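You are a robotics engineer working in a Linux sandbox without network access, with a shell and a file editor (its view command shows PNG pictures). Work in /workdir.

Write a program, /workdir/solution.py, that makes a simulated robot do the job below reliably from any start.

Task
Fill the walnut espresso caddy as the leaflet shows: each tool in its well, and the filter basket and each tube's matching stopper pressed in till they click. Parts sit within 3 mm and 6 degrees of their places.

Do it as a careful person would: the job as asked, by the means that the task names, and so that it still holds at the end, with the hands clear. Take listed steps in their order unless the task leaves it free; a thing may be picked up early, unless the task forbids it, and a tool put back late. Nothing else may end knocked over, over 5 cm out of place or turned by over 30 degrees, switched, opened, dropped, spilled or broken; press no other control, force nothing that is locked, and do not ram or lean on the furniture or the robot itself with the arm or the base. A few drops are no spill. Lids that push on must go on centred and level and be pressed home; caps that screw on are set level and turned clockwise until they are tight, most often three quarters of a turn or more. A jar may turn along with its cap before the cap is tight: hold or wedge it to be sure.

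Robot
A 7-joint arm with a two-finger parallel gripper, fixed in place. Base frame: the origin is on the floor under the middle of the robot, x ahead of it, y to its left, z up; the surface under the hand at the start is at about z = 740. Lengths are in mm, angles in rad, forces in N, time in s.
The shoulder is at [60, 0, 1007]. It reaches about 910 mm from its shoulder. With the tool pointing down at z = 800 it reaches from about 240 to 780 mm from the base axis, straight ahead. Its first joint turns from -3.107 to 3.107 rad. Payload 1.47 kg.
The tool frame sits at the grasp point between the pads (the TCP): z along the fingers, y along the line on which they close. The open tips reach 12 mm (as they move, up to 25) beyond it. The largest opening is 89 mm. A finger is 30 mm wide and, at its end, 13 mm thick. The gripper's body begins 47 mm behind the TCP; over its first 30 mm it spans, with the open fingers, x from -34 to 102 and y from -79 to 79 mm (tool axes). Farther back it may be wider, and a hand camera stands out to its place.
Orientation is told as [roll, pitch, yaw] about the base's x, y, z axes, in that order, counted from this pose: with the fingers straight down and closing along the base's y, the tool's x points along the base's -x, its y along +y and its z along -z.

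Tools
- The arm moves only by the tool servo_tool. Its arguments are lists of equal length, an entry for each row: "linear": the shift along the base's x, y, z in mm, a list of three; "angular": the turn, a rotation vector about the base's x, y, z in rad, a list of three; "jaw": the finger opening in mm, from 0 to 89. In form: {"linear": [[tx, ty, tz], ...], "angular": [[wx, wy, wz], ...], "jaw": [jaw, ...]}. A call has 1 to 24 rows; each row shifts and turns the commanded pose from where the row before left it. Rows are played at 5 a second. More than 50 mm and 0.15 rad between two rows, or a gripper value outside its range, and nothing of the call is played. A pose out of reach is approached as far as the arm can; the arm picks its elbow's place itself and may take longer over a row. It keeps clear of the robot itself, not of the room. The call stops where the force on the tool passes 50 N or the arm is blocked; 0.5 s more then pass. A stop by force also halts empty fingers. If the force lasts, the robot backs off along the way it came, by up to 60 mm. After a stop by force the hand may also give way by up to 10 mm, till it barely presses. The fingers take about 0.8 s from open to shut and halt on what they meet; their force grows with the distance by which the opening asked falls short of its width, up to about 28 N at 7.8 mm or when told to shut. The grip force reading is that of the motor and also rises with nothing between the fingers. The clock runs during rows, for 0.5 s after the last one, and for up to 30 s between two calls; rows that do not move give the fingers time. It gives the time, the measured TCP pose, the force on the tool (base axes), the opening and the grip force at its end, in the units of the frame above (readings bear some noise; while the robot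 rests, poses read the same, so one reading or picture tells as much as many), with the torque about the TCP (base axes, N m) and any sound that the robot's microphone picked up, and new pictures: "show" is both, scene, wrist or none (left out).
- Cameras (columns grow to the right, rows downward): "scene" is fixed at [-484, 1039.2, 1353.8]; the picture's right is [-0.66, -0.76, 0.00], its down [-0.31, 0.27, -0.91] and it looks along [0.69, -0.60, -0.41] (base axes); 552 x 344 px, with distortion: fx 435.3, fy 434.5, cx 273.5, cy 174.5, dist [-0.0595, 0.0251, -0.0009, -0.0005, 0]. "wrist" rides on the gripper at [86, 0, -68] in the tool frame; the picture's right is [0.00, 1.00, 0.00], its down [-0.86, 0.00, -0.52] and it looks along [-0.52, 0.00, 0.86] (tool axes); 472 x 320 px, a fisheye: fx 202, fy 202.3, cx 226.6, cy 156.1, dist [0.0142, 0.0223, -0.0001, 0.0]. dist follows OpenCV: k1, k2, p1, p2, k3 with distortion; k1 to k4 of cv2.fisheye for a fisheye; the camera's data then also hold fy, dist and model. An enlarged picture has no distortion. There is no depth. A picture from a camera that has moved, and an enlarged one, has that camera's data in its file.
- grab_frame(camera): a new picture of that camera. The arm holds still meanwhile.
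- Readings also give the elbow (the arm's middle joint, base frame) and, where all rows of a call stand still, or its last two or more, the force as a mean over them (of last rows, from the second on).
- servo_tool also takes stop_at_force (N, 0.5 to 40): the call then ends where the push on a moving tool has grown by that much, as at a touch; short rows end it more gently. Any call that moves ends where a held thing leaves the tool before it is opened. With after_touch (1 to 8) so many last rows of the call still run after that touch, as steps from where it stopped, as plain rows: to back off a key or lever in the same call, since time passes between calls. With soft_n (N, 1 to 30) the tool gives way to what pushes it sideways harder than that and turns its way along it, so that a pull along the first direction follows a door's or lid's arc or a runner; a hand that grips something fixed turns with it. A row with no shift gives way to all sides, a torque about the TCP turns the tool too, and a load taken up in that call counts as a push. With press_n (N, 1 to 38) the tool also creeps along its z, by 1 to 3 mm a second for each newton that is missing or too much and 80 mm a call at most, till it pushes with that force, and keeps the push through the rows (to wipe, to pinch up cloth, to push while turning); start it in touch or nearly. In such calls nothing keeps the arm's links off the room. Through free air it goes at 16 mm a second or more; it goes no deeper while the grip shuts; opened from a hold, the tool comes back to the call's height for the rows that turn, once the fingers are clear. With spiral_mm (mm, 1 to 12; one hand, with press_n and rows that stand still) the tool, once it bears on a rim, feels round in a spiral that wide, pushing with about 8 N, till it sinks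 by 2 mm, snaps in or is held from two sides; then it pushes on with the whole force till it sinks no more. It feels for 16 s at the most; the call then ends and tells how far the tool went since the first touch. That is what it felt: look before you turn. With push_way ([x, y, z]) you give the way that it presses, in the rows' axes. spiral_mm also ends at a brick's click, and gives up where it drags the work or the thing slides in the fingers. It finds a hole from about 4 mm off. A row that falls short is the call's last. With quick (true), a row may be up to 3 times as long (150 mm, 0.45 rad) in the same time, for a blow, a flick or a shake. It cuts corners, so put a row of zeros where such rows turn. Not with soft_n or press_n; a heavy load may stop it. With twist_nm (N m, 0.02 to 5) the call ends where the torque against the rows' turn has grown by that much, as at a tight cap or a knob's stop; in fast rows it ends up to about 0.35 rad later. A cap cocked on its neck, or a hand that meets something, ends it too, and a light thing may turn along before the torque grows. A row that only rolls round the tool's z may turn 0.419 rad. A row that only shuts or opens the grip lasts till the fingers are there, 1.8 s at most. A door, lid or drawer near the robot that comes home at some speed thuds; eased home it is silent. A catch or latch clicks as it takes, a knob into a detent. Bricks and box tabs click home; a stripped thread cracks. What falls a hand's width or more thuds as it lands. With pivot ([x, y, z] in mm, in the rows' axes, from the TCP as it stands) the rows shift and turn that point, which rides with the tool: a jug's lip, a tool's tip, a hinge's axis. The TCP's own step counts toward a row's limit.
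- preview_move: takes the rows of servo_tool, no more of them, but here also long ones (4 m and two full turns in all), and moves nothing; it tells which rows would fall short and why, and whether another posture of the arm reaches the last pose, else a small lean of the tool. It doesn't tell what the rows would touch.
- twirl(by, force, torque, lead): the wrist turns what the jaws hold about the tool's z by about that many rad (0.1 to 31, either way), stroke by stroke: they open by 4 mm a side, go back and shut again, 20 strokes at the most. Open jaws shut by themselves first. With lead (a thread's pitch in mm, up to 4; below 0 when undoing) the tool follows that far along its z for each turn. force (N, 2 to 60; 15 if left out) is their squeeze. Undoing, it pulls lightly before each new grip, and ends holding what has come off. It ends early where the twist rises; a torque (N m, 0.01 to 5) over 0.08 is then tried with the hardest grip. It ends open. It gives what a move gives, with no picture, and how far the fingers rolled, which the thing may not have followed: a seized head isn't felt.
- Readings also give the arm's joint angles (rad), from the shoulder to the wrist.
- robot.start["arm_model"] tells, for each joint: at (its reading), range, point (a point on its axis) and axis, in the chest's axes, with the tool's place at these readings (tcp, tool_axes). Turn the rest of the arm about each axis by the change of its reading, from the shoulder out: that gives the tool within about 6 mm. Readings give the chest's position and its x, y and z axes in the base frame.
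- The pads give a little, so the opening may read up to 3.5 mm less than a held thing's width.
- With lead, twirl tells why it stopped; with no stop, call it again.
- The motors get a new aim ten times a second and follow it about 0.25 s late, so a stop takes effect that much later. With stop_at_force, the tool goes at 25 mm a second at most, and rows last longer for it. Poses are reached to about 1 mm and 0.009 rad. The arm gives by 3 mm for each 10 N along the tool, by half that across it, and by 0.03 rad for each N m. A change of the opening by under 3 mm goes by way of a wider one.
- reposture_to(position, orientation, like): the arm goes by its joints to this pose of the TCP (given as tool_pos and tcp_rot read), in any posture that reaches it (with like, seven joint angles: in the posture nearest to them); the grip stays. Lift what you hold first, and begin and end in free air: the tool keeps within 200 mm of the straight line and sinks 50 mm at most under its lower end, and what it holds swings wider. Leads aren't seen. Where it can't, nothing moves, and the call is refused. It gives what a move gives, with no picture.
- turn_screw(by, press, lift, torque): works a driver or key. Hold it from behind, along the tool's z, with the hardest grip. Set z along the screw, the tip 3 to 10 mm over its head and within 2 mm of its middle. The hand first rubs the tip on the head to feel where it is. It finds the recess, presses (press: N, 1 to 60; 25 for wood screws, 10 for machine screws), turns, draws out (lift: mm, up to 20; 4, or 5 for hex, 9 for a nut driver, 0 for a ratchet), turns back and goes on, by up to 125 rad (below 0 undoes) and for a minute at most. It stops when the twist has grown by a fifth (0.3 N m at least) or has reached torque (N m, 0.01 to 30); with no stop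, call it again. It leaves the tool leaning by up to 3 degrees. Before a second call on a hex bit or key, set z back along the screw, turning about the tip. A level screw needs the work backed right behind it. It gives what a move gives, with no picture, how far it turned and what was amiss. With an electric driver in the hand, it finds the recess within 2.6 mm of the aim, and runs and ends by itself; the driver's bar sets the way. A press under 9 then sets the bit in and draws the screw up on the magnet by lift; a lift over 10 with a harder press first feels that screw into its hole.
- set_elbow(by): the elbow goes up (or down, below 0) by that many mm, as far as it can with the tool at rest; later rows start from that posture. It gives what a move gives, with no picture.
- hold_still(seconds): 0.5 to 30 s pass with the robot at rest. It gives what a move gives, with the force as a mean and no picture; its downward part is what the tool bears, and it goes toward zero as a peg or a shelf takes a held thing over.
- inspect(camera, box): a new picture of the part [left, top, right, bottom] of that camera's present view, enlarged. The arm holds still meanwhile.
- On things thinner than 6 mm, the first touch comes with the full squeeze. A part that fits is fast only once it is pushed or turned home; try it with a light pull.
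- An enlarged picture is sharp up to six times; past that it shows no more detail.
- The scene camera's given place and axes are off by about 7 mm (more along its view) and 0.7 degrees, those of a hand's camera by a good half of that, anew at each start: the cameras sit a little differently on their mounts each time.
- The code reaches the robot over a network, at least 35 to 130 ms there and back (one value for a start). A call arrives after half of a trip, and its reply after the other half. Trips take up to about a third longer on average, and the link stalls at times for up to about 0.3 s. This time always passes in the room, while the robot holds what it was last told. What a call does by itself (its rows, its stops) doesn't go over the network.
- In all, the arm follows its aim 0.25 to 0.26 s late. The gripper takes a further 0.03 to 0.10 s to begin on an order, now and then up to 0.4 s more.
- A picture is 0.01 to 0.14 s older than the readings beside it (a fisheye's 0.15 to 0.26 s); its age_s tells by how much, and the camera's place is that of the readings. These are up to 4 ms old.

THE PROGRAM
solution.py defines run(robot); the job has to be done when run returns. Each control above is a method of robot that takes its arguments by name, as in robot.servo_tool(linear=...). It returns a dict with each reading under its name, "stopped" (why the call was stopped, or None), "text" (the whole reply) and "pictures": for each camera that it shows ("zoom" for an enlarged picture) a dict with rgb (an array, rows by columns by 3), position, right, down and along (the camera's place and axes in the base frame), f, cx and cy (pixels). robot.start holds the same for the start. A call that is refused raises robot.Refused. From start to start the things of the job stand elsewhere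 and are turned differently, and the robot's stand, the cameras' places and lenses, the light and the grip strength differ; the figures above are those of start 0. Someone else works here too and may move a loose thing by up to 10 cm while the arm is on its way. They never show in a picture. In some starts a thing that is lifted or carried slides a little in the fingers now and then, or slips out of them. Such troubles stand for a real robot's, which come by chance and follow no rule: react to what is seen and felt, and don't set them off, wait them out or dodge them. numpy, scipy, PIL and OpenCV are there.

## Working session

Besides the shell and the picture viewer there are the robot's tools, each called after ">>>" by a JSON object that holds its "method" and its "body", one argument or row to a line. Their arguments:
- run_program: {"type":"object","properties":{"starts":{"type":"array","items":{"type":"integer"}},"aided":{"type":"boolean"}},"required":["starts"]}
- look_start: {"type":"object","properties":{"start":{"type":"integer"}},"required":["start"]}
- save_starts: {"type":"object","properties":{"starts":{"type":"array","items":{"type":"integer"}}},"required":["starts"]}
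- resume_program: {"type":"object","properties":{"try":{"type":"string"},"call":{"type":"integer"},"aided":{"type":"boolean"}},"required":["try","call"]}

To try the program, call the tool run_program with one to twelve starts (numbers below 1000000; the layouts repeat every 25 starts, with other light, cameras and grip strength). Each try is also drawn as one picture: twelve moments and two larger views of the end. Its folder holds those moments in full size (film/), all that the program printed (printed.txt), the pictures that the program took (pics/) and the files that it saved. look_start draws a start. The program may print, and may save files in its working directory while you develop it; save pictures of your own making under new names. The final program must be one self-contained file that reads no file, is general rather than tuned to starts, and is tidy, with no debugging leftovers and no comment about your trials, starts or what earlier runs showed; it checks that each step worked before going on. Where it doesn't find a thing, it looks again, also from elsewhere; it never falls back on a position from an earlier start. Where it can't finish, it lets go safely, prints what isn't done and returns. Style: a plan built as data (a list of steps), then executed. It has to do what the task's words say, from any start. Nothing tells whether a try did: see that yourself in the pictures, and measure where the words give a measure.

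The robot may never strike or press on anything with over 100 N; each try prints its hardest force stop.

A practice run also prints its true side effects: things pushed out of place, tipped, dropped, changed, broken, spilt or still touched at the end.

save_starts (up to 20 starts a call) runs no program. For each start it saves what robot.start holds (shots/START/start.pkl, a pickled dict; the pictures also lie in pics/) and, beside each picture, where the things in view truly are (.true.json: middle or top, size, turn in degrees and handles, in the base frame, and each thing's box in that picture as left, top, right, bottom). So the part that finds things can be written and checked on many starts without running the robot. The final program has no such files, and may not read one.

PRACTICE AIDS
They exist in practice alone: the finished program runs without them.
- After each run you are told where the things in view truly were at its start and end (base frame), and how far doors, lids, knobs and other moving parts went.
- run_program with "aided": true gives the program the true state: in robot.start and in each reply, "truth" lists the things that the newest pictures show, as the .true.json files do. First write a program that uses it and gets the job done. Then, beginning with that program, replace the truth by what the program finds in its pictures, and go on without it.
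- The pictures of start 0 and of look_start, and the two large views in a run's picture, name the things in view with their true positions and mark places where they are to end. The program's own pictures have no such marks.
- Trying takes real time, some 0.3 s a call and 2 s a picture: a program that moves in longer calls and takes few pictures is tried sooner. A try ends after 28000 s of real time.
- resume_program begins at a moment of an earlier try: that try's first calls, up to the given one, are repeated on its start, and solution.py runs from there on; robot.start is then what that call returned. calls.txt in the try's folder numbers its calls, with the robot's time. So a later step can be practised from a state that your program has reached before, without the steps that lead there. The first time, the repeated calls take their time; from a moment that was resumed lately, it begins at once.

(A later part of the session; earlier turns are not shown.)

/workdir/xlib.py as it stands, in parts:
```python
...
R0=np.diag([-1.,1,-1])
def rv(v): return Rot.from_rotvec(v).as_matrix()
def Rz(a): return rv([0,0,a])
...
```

```bash
cd /workdir; cat runs/005*/printed.txt | cut -c1-600 | head -70; cat runs/005*/calls.txt | head -8 | cut -c1-300
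```

```text
{'stopped': None, 'text': 'would fall short: row 1 (row 1: joint 1 at its end (1 is at the shoulder); short by 157.0 mm and 0.0 rad; no clear posture reaches the last pose from here)', 'would fall short': 'row 1 (row 1: joint 1 at its end (1 is at the shoulder); short by 157.0 mm and 0.0 rad; no clear posture reaches the last pose from here)', 'truth': [{'name': 'yellow bean tube', 'centre': [558.0, 254.0, 794.0], 'size': [25.0, 25.0, 85.0], 'yaw': -39.0, 'tilt': 0, 'foot_top_z': [752.0, 837.0]}, {'name': 'red bean tube', 'centre': [678.0, 165.0, 794.0], 'size': [25.0, 25.0, 85.0], 'yaw': 34.0
{'stopped': None, 'text': 'every row is in reach', 'every row is in reach': '', 'truth': [{'name': 'yellow bean tube', 'centre': [558.0, 254.0, 794.0], 'size': [25.0, 25.0, 85.0], 'yaw': -39.0, 'tilt': 0, 'foot_top_z': [752.0, 837.0]}, {'name': 'red bean tube', 'centre': [678.0, 165.0, 794.0], 'size': [25.0, 25.0, 85.0], 'yaw': 34.0, 'tilt': 0, 'foot_top_z': [752.0, 837.0]}, {'name': 'teal bean tube', 'centre': [559.0, 393.0, 794.0], 'size': [25.0, 25.0, 85.0], 'yaw': 167.0, 'tilt': 0, 'foot_top_z': [752.0, 837.0]}, {'name': 'basket brush', 'centre': [660.0, 243.0, 806.0], 'size': [14.0, 14.0,
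[482.39973851 144.29120256 984.15698609] clock: 2.2
tool_pos: [483.3, 143.1, 984.0]
tcp_rot: [-0.003, 0.002, 0.785]
wrist_force: [-0.8, -0.5, -0.3]
moment: [0.03, 0.02, -0.02]
grip_width: 89.0
finger_force: 0.1
joint angles: [1.939, -0.695, -1.309, 2.042, -0.686, 1.37, -3.06]
elbow: [171.4, -147.2, 1240.1]
joints allow a turn about the tool's z of: [6.283, -0.175]
chest position: [-0.0, -0.1, 1007.0]
chest axes: [[1.0, 0.0, 0.0], [0.0, 1.0, 0.0], [0.0, 0.0, 1.0]]
[541.88330232 203.72741687 978.66701596] clock: 4.2
tool_pos: [540.6, 204.6, 980.0]
tcp_rot: [0.004, 0.393, 0.785]
wrist_force: [-0.8, 0.0, 0.4]
moment: [0.0, -0.01, 0.04]
grip_width: 89.0
finger_force: 0.0
joint angles: [2.894, -0.871, -1.874, 1.229, -0.78, 1.963, -3.049]
elbow: [302.5, -7.2, 1184.0]
joints allow a turn about the tool's z of: [6.109, 0.0]
chest position: [-0.1, -0.0, 1007.0]
chest axes: [[1.0, 0.0002, 0.0], [-0.0002, 1.0, 0.0], [0.0, 0.0, 1.0]]
[483.27480427 184.58456031 984.15698609] clock: 7.9
tool_pos: [483.4, 185.6, 982.2]
tcp_rot: [0.0, 0.005, -0.78]
wrist_force: [-0.4, -0.6, 1.1]
moment: [-0.01, 0.0, -0.03]
grip_width: 89.0
finger_force: 0.0
joint angles: [2.046, -0.536, -1.407, 2.004, -0.548, 1.283, -1.524]
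elbow: [172.7, -102.2, 1261.9]
joints allow a turn about the tool's z of: [4.887, -1.92]
chest position: [-0.1, -0.1, 1007.0]
chest axes: [[1.0, 0.0, 0.0], [0.0, 1.0, 0.0], [0.0, 0.0, 1.0]]
[542.75836808 125.14834601 978.66701596] clock: 9.8
tool_pos: [541.7, 124.3, 978.7]
tcp_rot: [-0.001, 0.401, -0.789]
wrist_force: [1.0, 0.2, -0.3]
moment: [0.02, 0.01, -0.02]
grip_width: 89.0
finger_force: 0.0
joint angles: [2.218, -0.813, -1.686, 1.641, -0.419, 1.515, -1.772]
elbow: [233.2, -142.1, 1205.8]
joints allow a turn about the tool's z of: [5.236, -1.745]
chest position: [-0.1, -0.1, 1007.0]
chest axes: [[1.0, -0.0001, 0.0], [0.0001, 1.0, 0.0], [0.0, 0.0, 1.0]]
[497.81302559 151.17877089 985.63052155] clock: 12.9
tool_pos: [498.3, 152.2, 985.3]
tcp_rot: [-0.004, 0.201, -2.003]
wrist_force: [0.6, 0.1, 0.1]
moment: [-0.01, 0.03, -0.01]
grip_width: 89.0
finger_force: 0.1
joint angles: [1.546, -0.358, -1.168, 2.161, -0.227, 0.988, -0.648]
elbow: [107.4, -84.3, 1288.6]
joints allow a turn about the tool's z of: [3.84, -2.967]
chest position: [-0.1, -0.1, 1007.0]
chest axes: [[1.0, 0.0, 0.0], [0.0, 1.0, 0.0], [0.0, 0.0, 1.0]]
[496.68729455 176.3060298  985.63052155] clock: 17.5
tool_pos: [497.5, 174.8, 986.0]
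tcp_rot: [0.002, 0.201, 2.002]
wrist_force: [0.2, 0.2, -0.5]
moment: [-0.02, 0.02, 0.0]
grip_width: 89.0
finger_force: 0.1
joint angles: [1.127, -0.003, -0.656, 1.997, -0.22, 1.166, 1.7]
1 0.1 s preview_move
2 0.2 s preview_move
3 2.2 s servo_tool
4 2.3 s grab_frame
5 2.4 s inspect
6 2.5 s inspect
7 2.6 s inspect
8 4.2 s servo_tool
```

```bash
cd /workdir; cat > show.py <<'E'
import sys,pickle,cv2,numpy as np
def sheet(ims,cols,out,scale=1.0,tags=None):
    H=max(i.shape[0] for i in ims); W=max(i.shape[1] for i in ims); T=[]
    for k,i in enumerate(ims):
        c=np.zeros((H,W,3),np.uint8); c[:i.shape[0],:i.shape[1]]=i[:,:,::-1]
        if scale!=1: c=cv2.resize(c,None,fx=scale,fy=scale,interpolation=cv2.INTER_CUBIC if scale>1 else cv2.INTER_AREA)
        if tags: cv2.putText(c,str(tags[k]),(3,14),0,0.45,(0,255,255),1)
        T.append(c)
    while len(T)%cols: T.append(T[0]*0)
    cv2.imwrite(out,np.vstack([np.hstack(T[i:i+cols]) for i in range(0,len(T),cols)]))
if __name__=='__main__':
    L=pickle.load(open(sys.argv[1],'rb')); idx=eval(sys.argv[2])
    sheet([L[i]['rgb'] for i in idx],int(sys.argv[3]),sys.argv[4],float(sys.argv[5]) if len(sys.argv)>5 else 1,[f"{i} {L[i]['tag']} f{L[i]['f']:.0f}" for i in idx])
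E
python3 show.py runs/005_start1/log.pkl "[4,5,6,7,12,13,14,15]" 4 v/a.png; python3 show.py runs/005_start1/log.pkl "range(24,38)" 3 v/b.png
```

```text
(no output)
```

View /workdir/v/a.png

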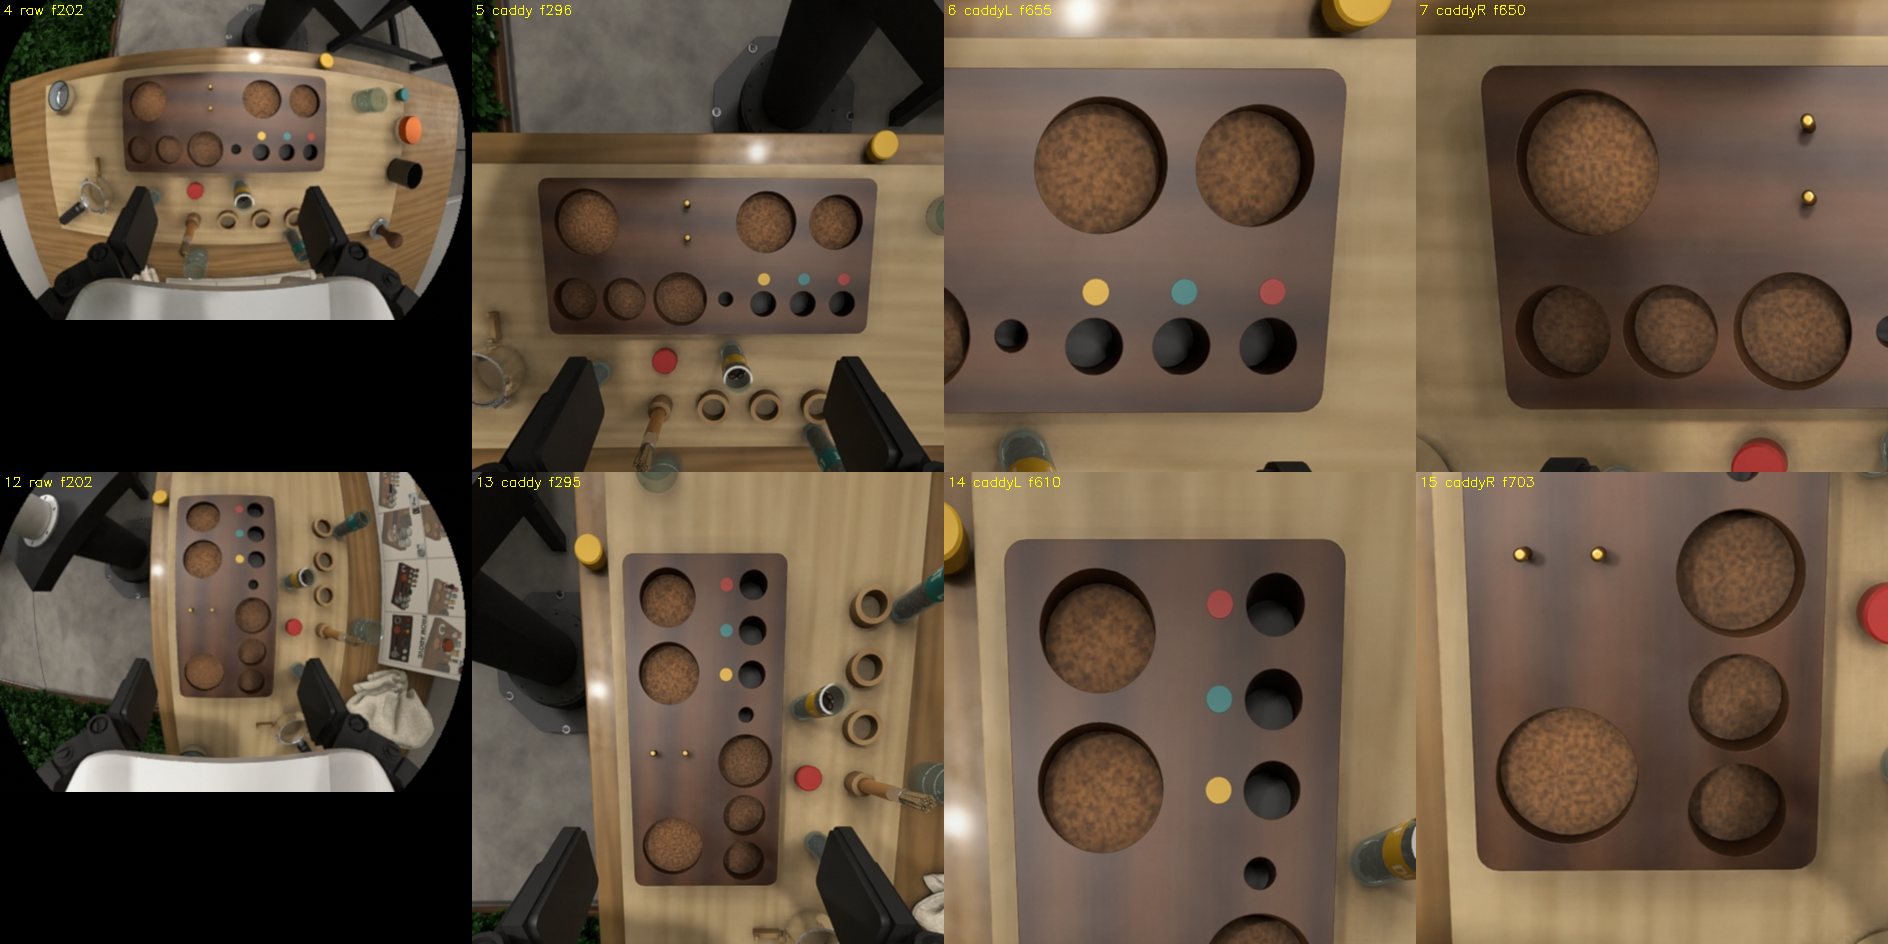

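View /workdir/v/b.png

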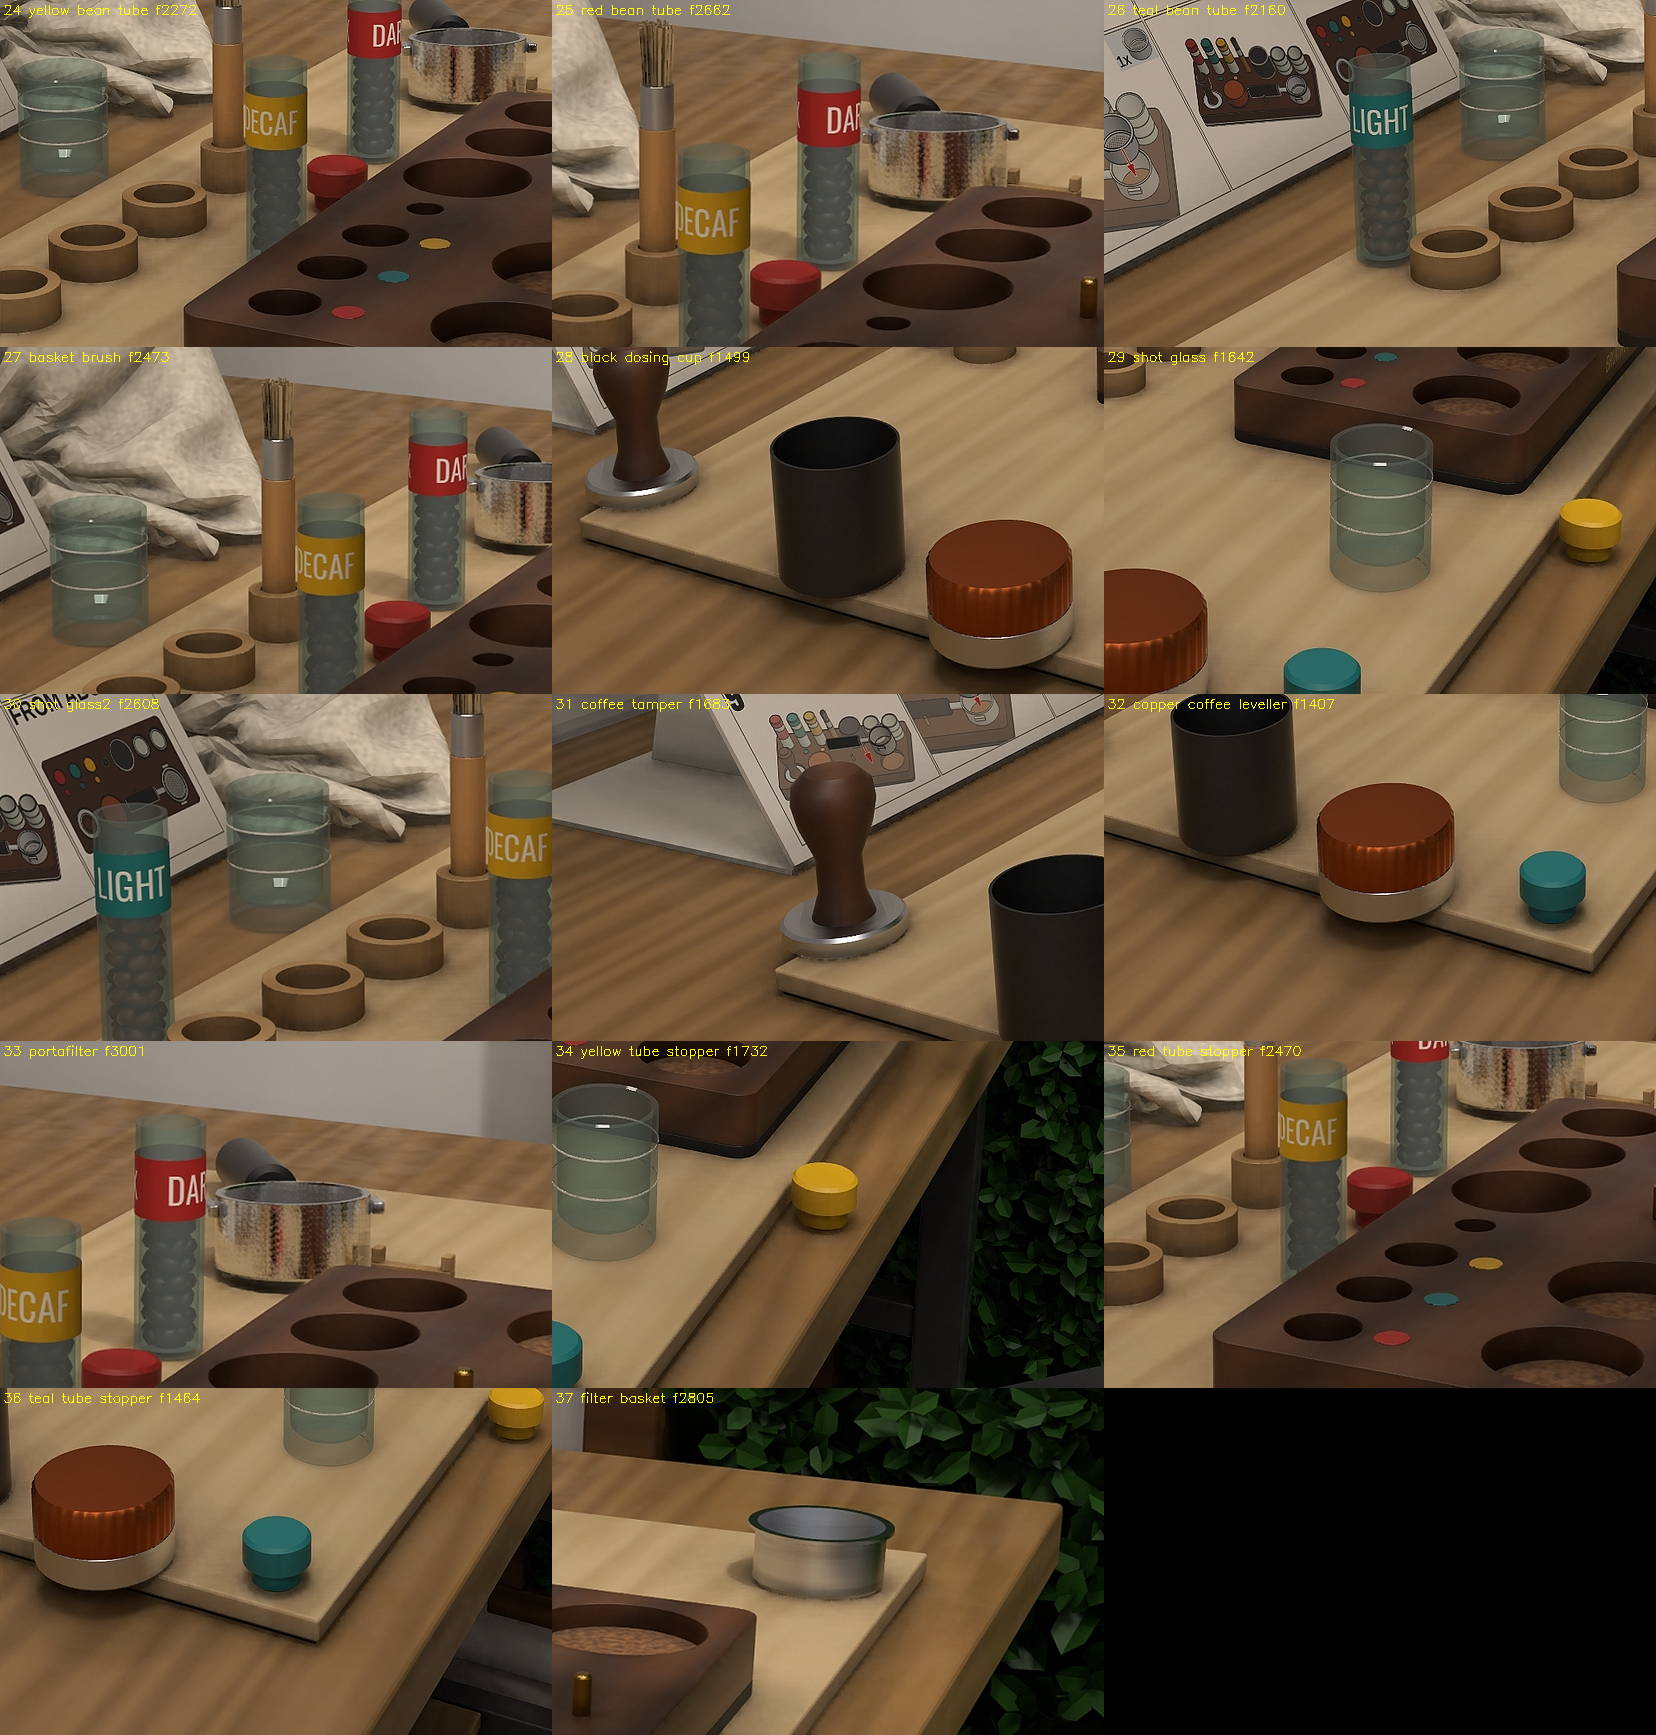

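```bash
cd /workdir; cat > g1.py <<'E'
from xlib import *
from show import sheet
L=pickle.load(open('runs/005_start1/log.pkl','rb'))
def proj(p,X):
    d=X-p['position']; z=d@p['along']
    return np.stack([p['cx']+p['f']*(d@p['right'])/z,p['cy']+p['f']*(d@p['down'])/z],-1)
C=np.array([503,164,0.]); Rc=Rz(-np.pi/4)
def ortho(p,z,x0,x1,y0,y1,s):
    xs,ys=np.meshgrid(np.arange(x0,x1,1/s),np.arange(y1,y0,-1/s))
    X=np.stack([xs,ys,0*xs+z],-1)@Rc.T+C
    u=proj(p,X).astype(np.float32)
    im=cv2.remap(p['rgb'],u[...,0],u[...,1],cv2.INTER_CUBIC)
    for x in range(x0,x1,20):
        cv2.line(im,(int((x-x0)*s),0),(int((x-x0)*s),8),(255,255,255)); cv2.putText(im,str(x),(int((x-x0)*s),20),0,0.35,(255,255,255))
    for y in range(y0,y1,20):
        cv2.line(im,(0,int((y1-y)*s)),(8,int((y1-y)*s)),(255,255,255)); cv2.putText(im,str(y),(10,int((y1-y)*s)),0,0.35,(255,255,255))
    return im
if __name__=='__main__':
    sheet([ortho(L[i],784,-180,180,-100,100,4) for i in (5,)],1,'v/a.png')
E
python3 g1.py
```

```text
(no output)
```

View /workdir/v/a.png

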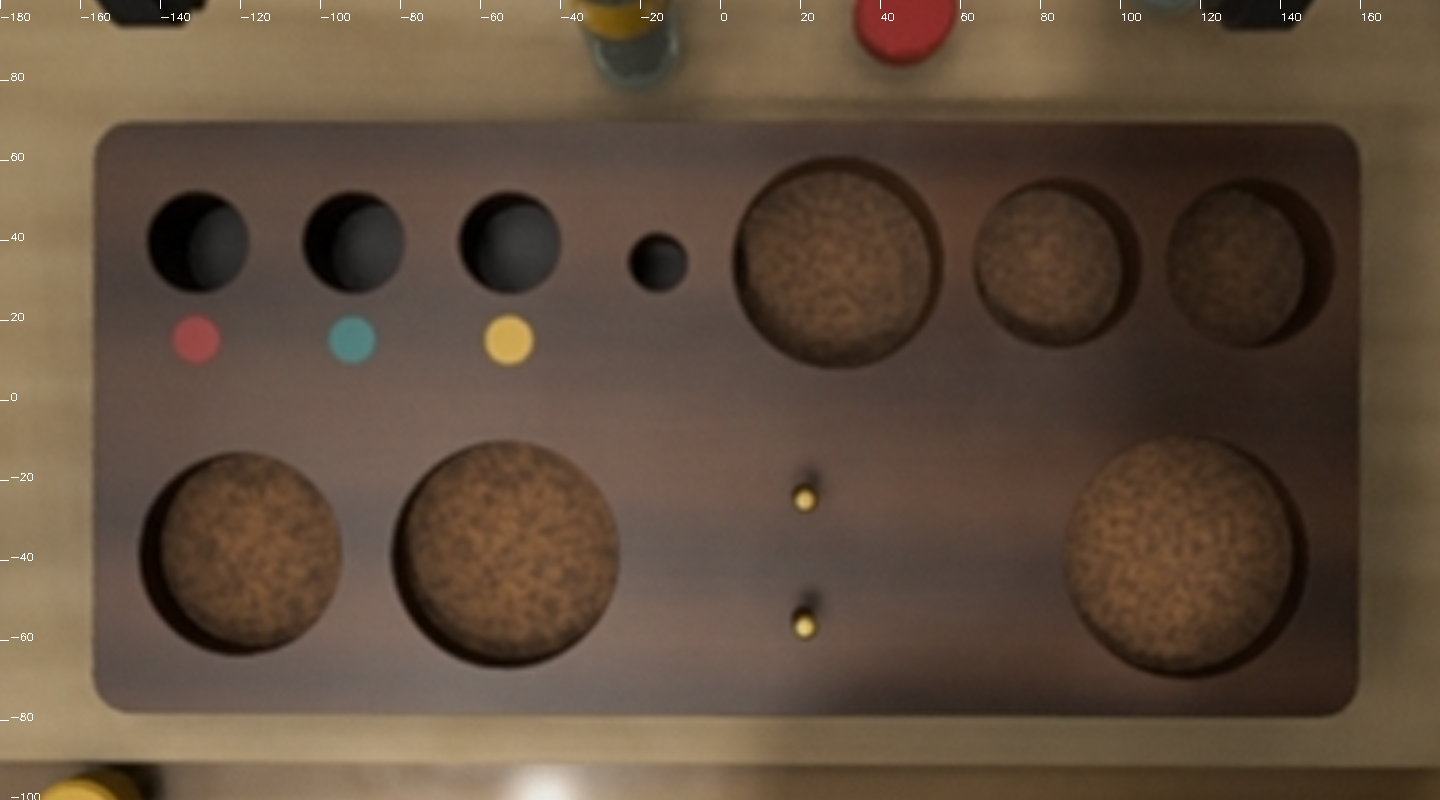

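```bash
cd /workdir; cat > g2.py <<'E'
from g1 import *
from scipy.optimize import least_squares
from scipy.ndimage import map_coordinates
V=[p for p in L[:24] if p['tag']!='raw']
for p in V:
    p['A']=np.array([p['right'],p['down'],p['along']]).T
    p['im']=cv2.GaussianBlur(np.log(p['rgb'].astype(np.float32)+20),(0,0),0.8)
px=np.array([[198,242,51],[353,242,51],[509,242,51],[658,262,30],[838,262,106],[1057,262,84],[1250,262,84],[240,554,102],[505,554,114],[1186,556,122],[196,340,24],[352,340,24],[509,340,24]],float)
G=np.c_[(px[:,0]-727)/4,(419-px[:,1])/4,px[:,2]/4]*1.025
def cam(p,m):
    return p['position']+p['A']@m[:3], p['A']@rv(m[3:6])
def pr(p,m,X):
    o,A=cam(p,m); c=(X-o)@A
    return np.c_[p['cx']+m[6]+p['f']*(1+m[8])*c[:,0]/c[:,2],p['cy']+m[7]+p['f']*(1+m[8])*c[:,1]/c[:,2]]
th=np.linspace(0,2*np.pi,48,endpoint=False)
def pts(x,eps=0):
    g=x[13:13+39].reshape(-1,3); W,H=x[52:54]
    P=[np.c_[a+r*np.cos(th+eps),b+r*np.sin(th+eps)] for a,b,r in g]
    t=np.linspace(-145,145,40)+eps*10; s=np.linspace(-60,60,20)+eps*10
    P+=[np.c_[t,0*t+H],np.c_[t,0*t-H],np.c_[0*s+W,s],np.c_[0*s-W,s]]
    P=np.vstack(P); P=np.c_[P,0*P[:,0]]
    return P@Rz(x[12]).T+x[9:12]
x=np.r_[np.zeros(9),503,164,780,-np.pi/4,G.ravel(),162,76]
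import sys
free=eval(sys.argv[1])
for it,rng in enumerate([7,6,4,3,2,1.5,1,1]):
    obs=[]
    for p in V:
        u=pr(p,x[:9],pts(x)); t=pr(p,x[:9],pts(x,1e-3))-u; t/=np.linalg.norm(t,axis=1)[:,None]; n=np.c_[t[:,1],-t[:,0]]
        h=rng*p['f']/300; s=np.arange(-h,h+.01,0.25)
        S=u[:,None]+n[:,None]*s[None,:,None]
        v=np.stack([map_coordinates(p['im'][...,c],[S[...,1],S[...,0]],order=1) for c in range(3)],-1)
        g=np.linalg.norm(v[:,4:]-v[:,:-4],axis=2); k=g.argmax(1); gm=g.max(1)
        ok=(u>h+2).all(1)&(u<470-h).all(1)&(gm>0.08)&(k>0)&(k<g.shape[1]-1)
        obs.append((ok,(u+n*s[k+2][:,None])[ok],n[ok]))
    def res(y):
        P=pts(y)
        r=[((pr(p,y[:9],P[ok])-e)*n).sum(1)*300/p['f'] for p,(ok,e,n) in zip(V,obs)]
        pri=[y[6:9]*free*[1,1,100], (y[13:]-np.r_[G.ravel(),162,76])*(30 if it<3 else 0.001),y[:3]*0.01]
        return np.concatenate(r+pri)
    o=least_squares(res,x,loss='cauchy',f_scale=max(0.2,rng/5),x_scale='jac'); x=o.x
    print(it,len(o.fun),np.median(abs(o.fun)).round(3),x[:13].round(4))
np.set_printoptions(suppress=True)
print(x[13:52].reshape(-1,3).round(2),x[52:])
o,A=cam(V[0],x[:9]); print('true mount',V[0]['R'].T@(o-V[0]['p']),V[0]['R'].T@A)
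P=pts(x)
print([np.median(abs(((pr(p,x[:9],P[ok])-e)*n).sum(1)*300/p['f'])).round(2) for p,(ok,e,n) in zip(V,obs)])
pickle.dump(x,open('g2.pkl','wb'))
E
python3 g2.py 0.001; python3 g2.py 1000 | tail -20
```

```text
0 8759 0.346 [-2.185700e+00  3.429000e+00 -3.686400e+00 -1.100000e-03  1.160000e-02
 -1.500000e-02 -1.866000e-01 -6.492000e-01 -1.700000e-03  5.021458e+02
  1.631500e+02  7.811648e+02 -7.710000e-01]
1 8794 0.238 [-2.155500e+00  3.212000e+00 -4.553700e+00 -1.900000e-03  1.120000e-02
 -1.370000e-02 -1.697000e-01 -5.792000e-01  1.900000e-03  5.020213e+02
  1.631391e+02  7.807749e+02 -7.720000e-01]
2 8851 0.215 [-2.297300e+00  3.165700e+00 -4.968800e+00 -2.100000e-03  1.180000e-02
 -1.500000e-02 -1.916000e-01 -5.936000e-01  3.000000e-03  5.020204e+02
  1.632212e+02  7.807890e+02 -7.704000e-01]
3 8905 0.201 [-2.323100e+00  3.400600e+00 -6.480100e+00 -1.900000e-03  1.170000e-02
 -1.370000e-02 -2.009000e-01 -5.841000e-01  4.300000e-03  5.020544e+02
  1.633088e+02  7.808339e+02 -7.716000e-01]
4 8885 0.2 [-2.279200e+00  3.275400e+00 -5.945600e+00 -2.100000e-03  1.140000e-02
 -1.350000e-02 -2.337000e-01 -5.965000e-01  4.400000e-03  5.020702e+02
  1.633081e+02  7.807875e+02 -7.717000e-01]
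5 8466 0.189 [-2.029400e+00  3.091800e+00 -5.040600e+00 -2.200000e-03  1.010000e-02
 -1.070000e-02 -2.812000e-01 -5.905000e-01  4.500000e-03  5.020931e+02
  1.633105e+02  7.807298e+02 -7.746000e-01]
6 6300 0.11 [-1.742100e+00  2.873700e+00 -3.759900e+00 -2.200000e-03  8.700000e-03
 -7.900000e-03 -3.215000e-01 -5.778000e-01  4.600000e-03  5.021213e+02
  1.632863e+02  7.806601e+02 -7.776000e-01]
7 6208 0.113 [-1.681200e+00  2.932900e+00 -3.755100e+00 -2.100000e-03  8.400000e-03
 -7.400000e-03 -3.504000e-01 -5.770000e-01  4.100000e-03  5.021231e+02
  1.632716e+02  7.806815e+02 -7.781000e-01]
[[-135.     44.95   13.14]
 [ -94.97   44.94   13.15]
 [ -54.94   44.95   13.15]
 [ -16.93   39.97    7.59]
 [  29.03   39.92   27.19]
 [  84.96   39.94   21.68]
 [ 133.94   39.91   21.66]
 [-123.92  -34.97   26.17]
 [ -55.93  -34.93   29.27]
 [ 117.85  -35.01   31.16]
 [-135.44   20.14    5.83]
 [ -95.3    20.08    5.86]
 [ -55.14   20.04    6.02]] [161.97467528  75.92780558]
true mount [ 86.69339772  -0.78876874 -71.25930611] [[ 0.00825855 -0.85385336 -0.52048431]
 [ 0.99995533  0.00490149  0.00772471]
 [-0.00405201 -0.52055419  0.85383687]]
[np.float64(0.05), np.float64(0.18), np.float64(0.18), np.float64(0.04), np.float64(0.07), np.float64(0.09), np.float64(0.04), np.float64(0.15), np.float64(0.1), np.float64(0.04), np.float64(0.11), np.float64(0.08), np.float64(0.04), np.float64(0.12), np.float64(0.2), np.float64(0.04), np.float64(0.11), np.float64(0.08)]
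7 6036 0.119 [-1.469400e+00  3.143400e+00 -8.303000e-01 -1.400000e-03  8.300000e-03
 -7.200000e-03 -0.000000e+00 -0.000000e+00  0.000000e+00  5.021046e+02
  1.632552e+02  7.806901e+02 -7.783000e-01]
[[-134.17   44.7    13.04]
 [ -94.39   44.7    13.08]
 [ -54.62   44.68   13.08]
 [ -16.83   39.76    7.56]
 [  28.87   39.7    27.03]
 [  84.47   39.7    21.55]
 [ 133.16   39.67   21.52]
 [-123.16  -34.72   26.  ]
 [ -55.6   -34.7    29.08]
 [ 117.17  -34.82   30.97]
 [-134.69   20.05    5.82]
 [ -94.74   20.      5.84]
 [ -54.82   19.95    5.99]] [160.94685351  75.47454556]
true mount [ 84.99592626  -0.57949698 -68.86797342] [[ 0.0079664  -0.85422553 -0.51987785]
 [ 0.99995772  0.00466162  0.00756246]
 [-0.00404398 -0.51994545  0.85420773]]
[np.float64(0.05), np.float64(0.17), np.float64(0.19), np.float64(0.05), np.float64(0.08), np.float64(0.09), np.float64(0.05), np.float64(0.15), np.float64(0.07), np.float64(0.04), np.float64(0.11), np.float64(0.09), np.float64(0.04), np.float64(0.11), np.float64(0.19), np.float64(0.12), np.float64(0.1), np.float64(0.08)]
```

```bash
cd /workdir; cat > g3.py <<'E'
from g1 import *
from scipy.ndimage import map_coordinates
np.set_printoptions(suppress=True,linewidth=160)
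V=[p for p in L[:24] if p['tag']!='raw']
for p in V:
    p['A']=np.array([p['right'],p['down'],p['along']]).T
    p['im']=cv2.GaussianBlur(p['rgb'].astype(np.float32),(0,0),0.8)
G=np.array([[-135,45,13.1],[-95,45,13.1],[-55,45,13.1],[-17,40,7.6],[29,40,27.2],[85,40,21.7],[134,40,21.7],[-124,-35,26.2],[-56,-35,29.2],[118,-35,31.2],[-135,20,6],[-95,20,6],[-55,20,6]])
def cam(p,m): return p['position']+p['A']@m[:3], p['A']@rv(m[3:6])
def pr(p,m,X):
    o,A=cam(p,m); c=(X-o)@A
    return np.c_[p['cx']+m[6]+p['f']*(1+m[8])*c[:,0]/c[:,2],p['cy']+m[7]+p['f']*(1+m[8])*c[:,1]/c[:,2]]
th=np.linspace(0,2*np.pi,48,endpoint=False)
def pts(x,eps=0):
    W,H=162,76
    P=[np.c_[a+r*np.cos(th+eps),b+r*np.sin(th+eps)] for a,b,r in G]
    t=np.linspace(-145,145,40)+eps*10; s=np.linspace(-60,60,20)+eps*10
    P+=[np.c_[t,0*t+H],np.c_[t,0*t-H],np.c_[0*s+W,s],np.c_[0*s-W,s]]
    P=np.vstack(P); P=np.c_[P,0*P[:,0]]
    return P@Rz(x[12]).T+x[9:12]
def fit(V,x,free,rngs):
  x=x.copy()
  for rng in rngs:
    Js=[];rs=[]
    for p in V:
        u=pr(p,x[:9],pts(x)); t=pr(p,x[:9],pts(x,1e-3))-u; t/=np.linalg.norm(t,axis=1)[:,None]; n=np.c_[t[:,1],-t[:,0]]
        h=rng*p['f']/300+1; s=np.arange(-h,h+.01,0.25)
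        S=u[:,None]+n[:,None]*s[None,:,None]
        v=np.stack([map_coordinates(p['im'][...,c],[S[...,1],S[...,0]],order=3,prefilter=False) for c in range(3)],-1)
        g=np.linalg.norm(v[:,4:]-v[:,:-4],axis=2); k=g.argmax(1); gm=g.max(1)
        ok=(u>h+2).all(1)&(u<470-h).all(1)&(gm>5)&(k>0)&(k<g.shape[1]-1)
        J=np.stack([((pr(p,(x+1e-5*np.eye(13)[i])[:9],pts(x+1e-5*np.eye(13)[i]))-u)*n).sum(1)/1e-5 for i in free],1)
        Js.append(J[ok]*300/p['f']); rs.append(s[k+2][ok]*300/p['f'])
    J=np.vstack(Js); r=np.concatenate(rs); d=np.zeros(len(free))
    for _ in range(20):
        w=1/(1+((r-J@d)/max(0.15,rng/6))**2)
        d=np.linalg.solve(J.T@(J*w[:,None]),J.T@(w*r))
    x[free]+=d
  return x,[float(np.median(abs(q)).round(2)) for q in rs]
x=pickle.load(open('g2.pkl','rb'))[:13]
for free in ([0,1,2,3,4,5,9,10,11,12],list(range(13))):
    y,e=fit(V,x,free,[3,2,2,1.5,1.5,1,1]); print(y.round(4),e)
for p in V:
    z,e=fit([p],y,[6,7,8],[2,1.5,1,1]); print(p['tag'],p['f'],p['cx'],p['cy'],p['age_s'],z[6:9].round(4),e)
o,A=cam(V[0],y[:9]); print('true mount',V[0]['R'].T@(o-V[0]['p']),V[0]['R'].T@A)
for p in V[::3]: print(p['R'].T@(p['position']-p['p']), Rot.from_matrix((p['R'].T@p['A'])@(V[0]['R'].T@V[0]['A']).T).as_rotvec())
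E
python3 g3.py
```

```text
[ -1.6388   3.5755  -2.803   -0.0013   0.0094  -0.0103  -0.      -0.       0.     502.033  163.3102 780.8854  -0.7755] [0.28, 0.18, 0.27, 0.27, 0.15, 0.15, 0.28, 0.15, 0.06, 0.24, 0.14, 0.15, 0.28, 0.15, 0.12, 0.49, 0.11, 0.07]
[ -1.8545   3.0376  -3.5692  -0.0019   0.0097  -0.0108  -0.2182  -0.5436   0.003  502.0445 163.3127 780.754   -0.7749] [0.49, 0.18, 0.27, 0.27, 0.15, 0.15, 0.23, 0.15, 0.13, 0.24, 0.14, 0.07, 0.23, 0.15, 0.2, 0.49, 0.09, 0.07]
caddy 293.9 232.3 306.3 0.185 [ 0.3698 -0.3126  0.0022] [0.28]
caddyL 643.5 25.7 351.1 0.185 [ 0.3357 -0.3261  0.0022] [0.17]
caddyR 648.9 436.2 351.5 0.181 [-0.5992 -0.8549  0.0054] [0.08]
caddy 296.4 240.0 309.2 0.186 [-0.6686 -0.4483  0.0017] [0.24]
caddyL 654.9 36.5 358.1 0.196 [-0.5263 -0.2353  0.0041] [0.08]
caddyR 649.9 446.5 354.0 0.192 [-0.7347 -0.651   0.0014] [0.08]
caddy 294.0 237.4 304.1 0.209 [-0.2214 -0.6228  0.0015] [0.23]
caddyL 531.7 237.9 509.1 0.195 [-0.3515 -0.7057  0.0023] [0.15]
caddyR 780.2 238.4 167.7 0.205 [-0.2998 -0.4289  0.0013] [0.06]
caddy 294.8 233.5 307.8 0.19 [-0.2527 -0.723   0.0021] [0.02]
caddyL 609.6 232.3 535.7 0.21 [-0.1583 -0.5543  0.0033] [0.14]
caddyR 703.0 230.3 145.3 0.196 [-0.0538 -0.5581  0.0038] [0.07]
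caddy 294.0 234.8 305.2 0.203 [-0.5346 -0.7642  0.0012] [0.02]
caddyL 617.4 430.1 416.9 0.189 [-0.0588 -0.2747  0.0032] [0.15]
caddyR 685.0 42.4 281.6 0.198 [ 0.1431 -1.1212  0.002 ] [0.09]
caddy 296.5 236.1 304.0 0.198 [ 0.3722 -0.7645  0.006 ] [0.24]
caddyL 744.2 162.6 164.6 0.207 [-0.2111 -0.5602  0.0038] [0.09]
caddyR 567.1 309.6 514.3 0.193 [-0.1861 -0.8074  0.0031] [0.07]
true mount [ 86.50788357  -0.96250794 -71.15446102] [[ 0.0118497  -0.85395129 -0.52025423]
 [ 0.99992182  0.00830634  0.00904006]
 [-0.00340563 -0.52035004  0.85396412]]
[ 87.24922469   0.897103   -66.5286254 ] [0. 0. 0.]
[ 86.7743746   -0.25192355 -66.21838451] [ 0.00048408  0.00087025 -0.00130095]
[ 86.32296284  -0.66719994 -66.5692191 ] [-0.00012964  0.00334728  0.00095969]
[ 86.42773616  -0.54243657 -66.54210835] [ 0.00076161  0.00321963 -0.0010543 ]
[ 85.53080228  -0.51110388 -66.76653828] [ 0.00021457  0.00342588 -0.00027823]
[ 87.30827869   1.41605756 -67.01551501] [ 0.00011626  0.00029821 -0.00033164]
```

```bash
cd /workdir; cat > g4.py <<'E'
exec(open('g3.py').read().split("x=pickle")[0])
s,c=0.52,0.854; n=np.hypot(s,c); s/=n; c/=n
M=np.array([[0,1,0],[-c,0,-s],[-s,0,c]]).T
for p in V[::3]:
    print((p['position']-p['p']-p['R']@[86,0,-68]).round(2), Rot.from_matrix(p['A']@(p['R']@M).T).as_rotvec().round(4))
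for p in V:
    p['position']=p['p']+p['R']@[86,0,-68]; p['A']=p['R']@M
x=pickle.load(open('g2.pkl','rb'))[:13]; x[:9]=0
for free in ([0,1,2,3,4,5,9,10,11,12],list(range(13))):
    y,e=fit(V,x,free,[6,5,4,3,2,2,1.5,1.5,1,1]); print(y.round(4),e)
for p in V:
    z,e=fit([p],y,[6,7,8],[2,1.5,1,1]); print(p['tag'],p['f'],p['cx'],p['cy'],p['age_s'],z[6:9].round(4),e)
import glob
for s in range(8):
    d=pickle.load(open(f'shots/{s}/start.pkl','rb')); p=d['pictures']['wrist']; R=Rot.from_euler('xyz',d['tcp_rot']).as_matrix()@R0
    A=np.array([p['right'],p['down'],p['along']]).T
    print((p['position']-d['tool_pos']-R@[86,0,-68]).round(2), Rot.from_matrix(A@(R@M).T).as_rotvec().round(4),p['f'],p['fy'],p['cx'],p['cy'],p['dist'])
E
python3 g4.py
```

```text
[-1.52 -0.25 -1.47] [-0.0007  0.0016 -0.0025]
[-0.82 -1.16 -1.35] [-0.0019  0.0016 -0.0011]
[-0.7  -0.24 -1.43] [ 0.0041  0.003  -0.0034]
[-1.06  0.3  -1.17] [ 0.003   0.0038 -0.0013]
[-0.56  0.02 -1.3 ] [ 0.0046 -0.0021 -0.0023]
[-0.67 -1.94 -0.7 ] [-0.0018 -0.0007 -0.0022]
[ -0.565    2.8243  -2.0437   0.0025   0.003    0.0059   0.       0.       0.     502.7466 163.4414 780.9611  -0.7911] [0.28, 0.17, 0.54, 0.24, 0.43, 0.31, 0.23, 0.15, 0.33, 0.24, 0.23, 0.25, 0.28, 0.27, 0.09, 0.24, 0.5, 0.6]
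[ -1.0323   2.6239  -1.8364   0.0034   0.0036   0.006   -0.3769  -0.5653  -0.0001 502.7153 163.4711 780.8778  -0.7908] [0.28, 0.28, 0.65, 0.24, 0.37, 0.38, 0.23, 0.13, 0.15, 0.24, 0.14, 0.15, 0.23, 0.15, 0.09, 0.24, 0.6, 0.6]
caddy 293.9 232.3 306.3 0.185 [-0.1173 -0.559  -0.0007] [0.28]
caddyL 643.5 25.7 351.1 0.185 [-1.0049 -1.1092  0.0002] [0.17]
caddyR 648.9 436.2 351.5 0.181 [-2.1518 -1.9249  0.001 ] [0.08]
caddy 296.4 240.0 309.2 0.186 [-0.2616 -0.7683  0.0001] [0.24]
caddyL 654.9 36.5 358.1 0.196 [ 0.4297 -0.9214  0.0016] [0.08]
caddyR 649.9 446.5 354.0 0.192 [ 0.3258 -1.5732  0.0013] [0.08]
caddy 294.0 237.4 304.1 0.209 [-0.2553 -0.5385 -0.0007] [0.23]
caddyL 531.7 237.9 509.1 0.195 [-0.3531 -0.5111  0.0001] [0.13]
caddyR 780.2 238.4 167.7 0.205 [ 0.1236 -0.1867 -0.0005] [0.06]
caddy 294.8 233.5 307.8 0.19 [-0.3194 -0.5228 -0.0007] [0.02]
caddyL 609.6 232.3 535.7 0.21 [-0.2867 -0.1657  0.0006] [0.14]
caddyR 703.0 230.3 145.3 0.196 [-0.573  -0.227   0.0005] [0.07]
caddy 294.0 234.8 305.2 0.203 [-0.6784 -0.6445 -0.0012] [0.23]
caddyL 617.4 430.1 416.9 0.189 [-0.2734 -0.0371  0.0007] [0.15]
caddyR 685.0 42.4 281.6 0.198 [-0.2744 -0.7472 -0.0005] [0.09]
caddy 296.5 236.1 304.0 0.198 [-0.5331 -0.544  -0.    ] [0.24]
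caddyL 744.2 162.6 164.6 0.207 [-2.4047 -0.3334 -0.0023] [0.09]
caddyR 567.1 309.6 514.3 0.193 [-2.0722 -0.4051 -0.0019] [0.07]
[ 0.2  0.5 -1.5] [-0.002   0.0045 -0.0005] 202.0 202.3 226.6 156.1 [ 0.0142  0.0223 -0.0001  0.    ]
[-0.8 -0.8 -1.2] [ 0.0011  0.0036 -0.001 ] 202.0 202.3 226.6 156.1 [ 0.0142  0.0223 -0.0001  0.    ]
[ 0.   0.4 -1.6] [0.0008 0.005  0.0001] 202.0 202.3 226.6 156.1 [ 0.0142  0.0223 -0.0001  0.    ]
[-1.3  0.8 -1.4] [-0.0022  0.0017 -0.0013] 202.0 202.3 226.6 156.1 [ 0.0142  0.0223 -0.0001  0.    ]
[-1.5  0.2 -1.8] [-0.0008  0.0028 -0.001 ] 202.0 202.3 226.6 156.1 [ 0.0142  0.0223 -0.0001  0.    ]
[-1.2 -0.4 -1.3] [ 0.0004  0.0045 -0.0016] 202.0 202.3 226.6 156.1 [ 0.0142  0.0223 -0.0001  0.    ]
[ 0.4  0.5 -1.3] [0.0005 0.003  0.0002] 202.0 202.3 226.6 156.1 [ 0.0142  0.0223 -0.0001  0.    ]
[-1.3  0.8 -1.6] [-0.0001  0.0043  0.0002] 202.0 202.3 226.6 156.1 [ 0.0142  0.0223 -0.0001  0.    ]
```

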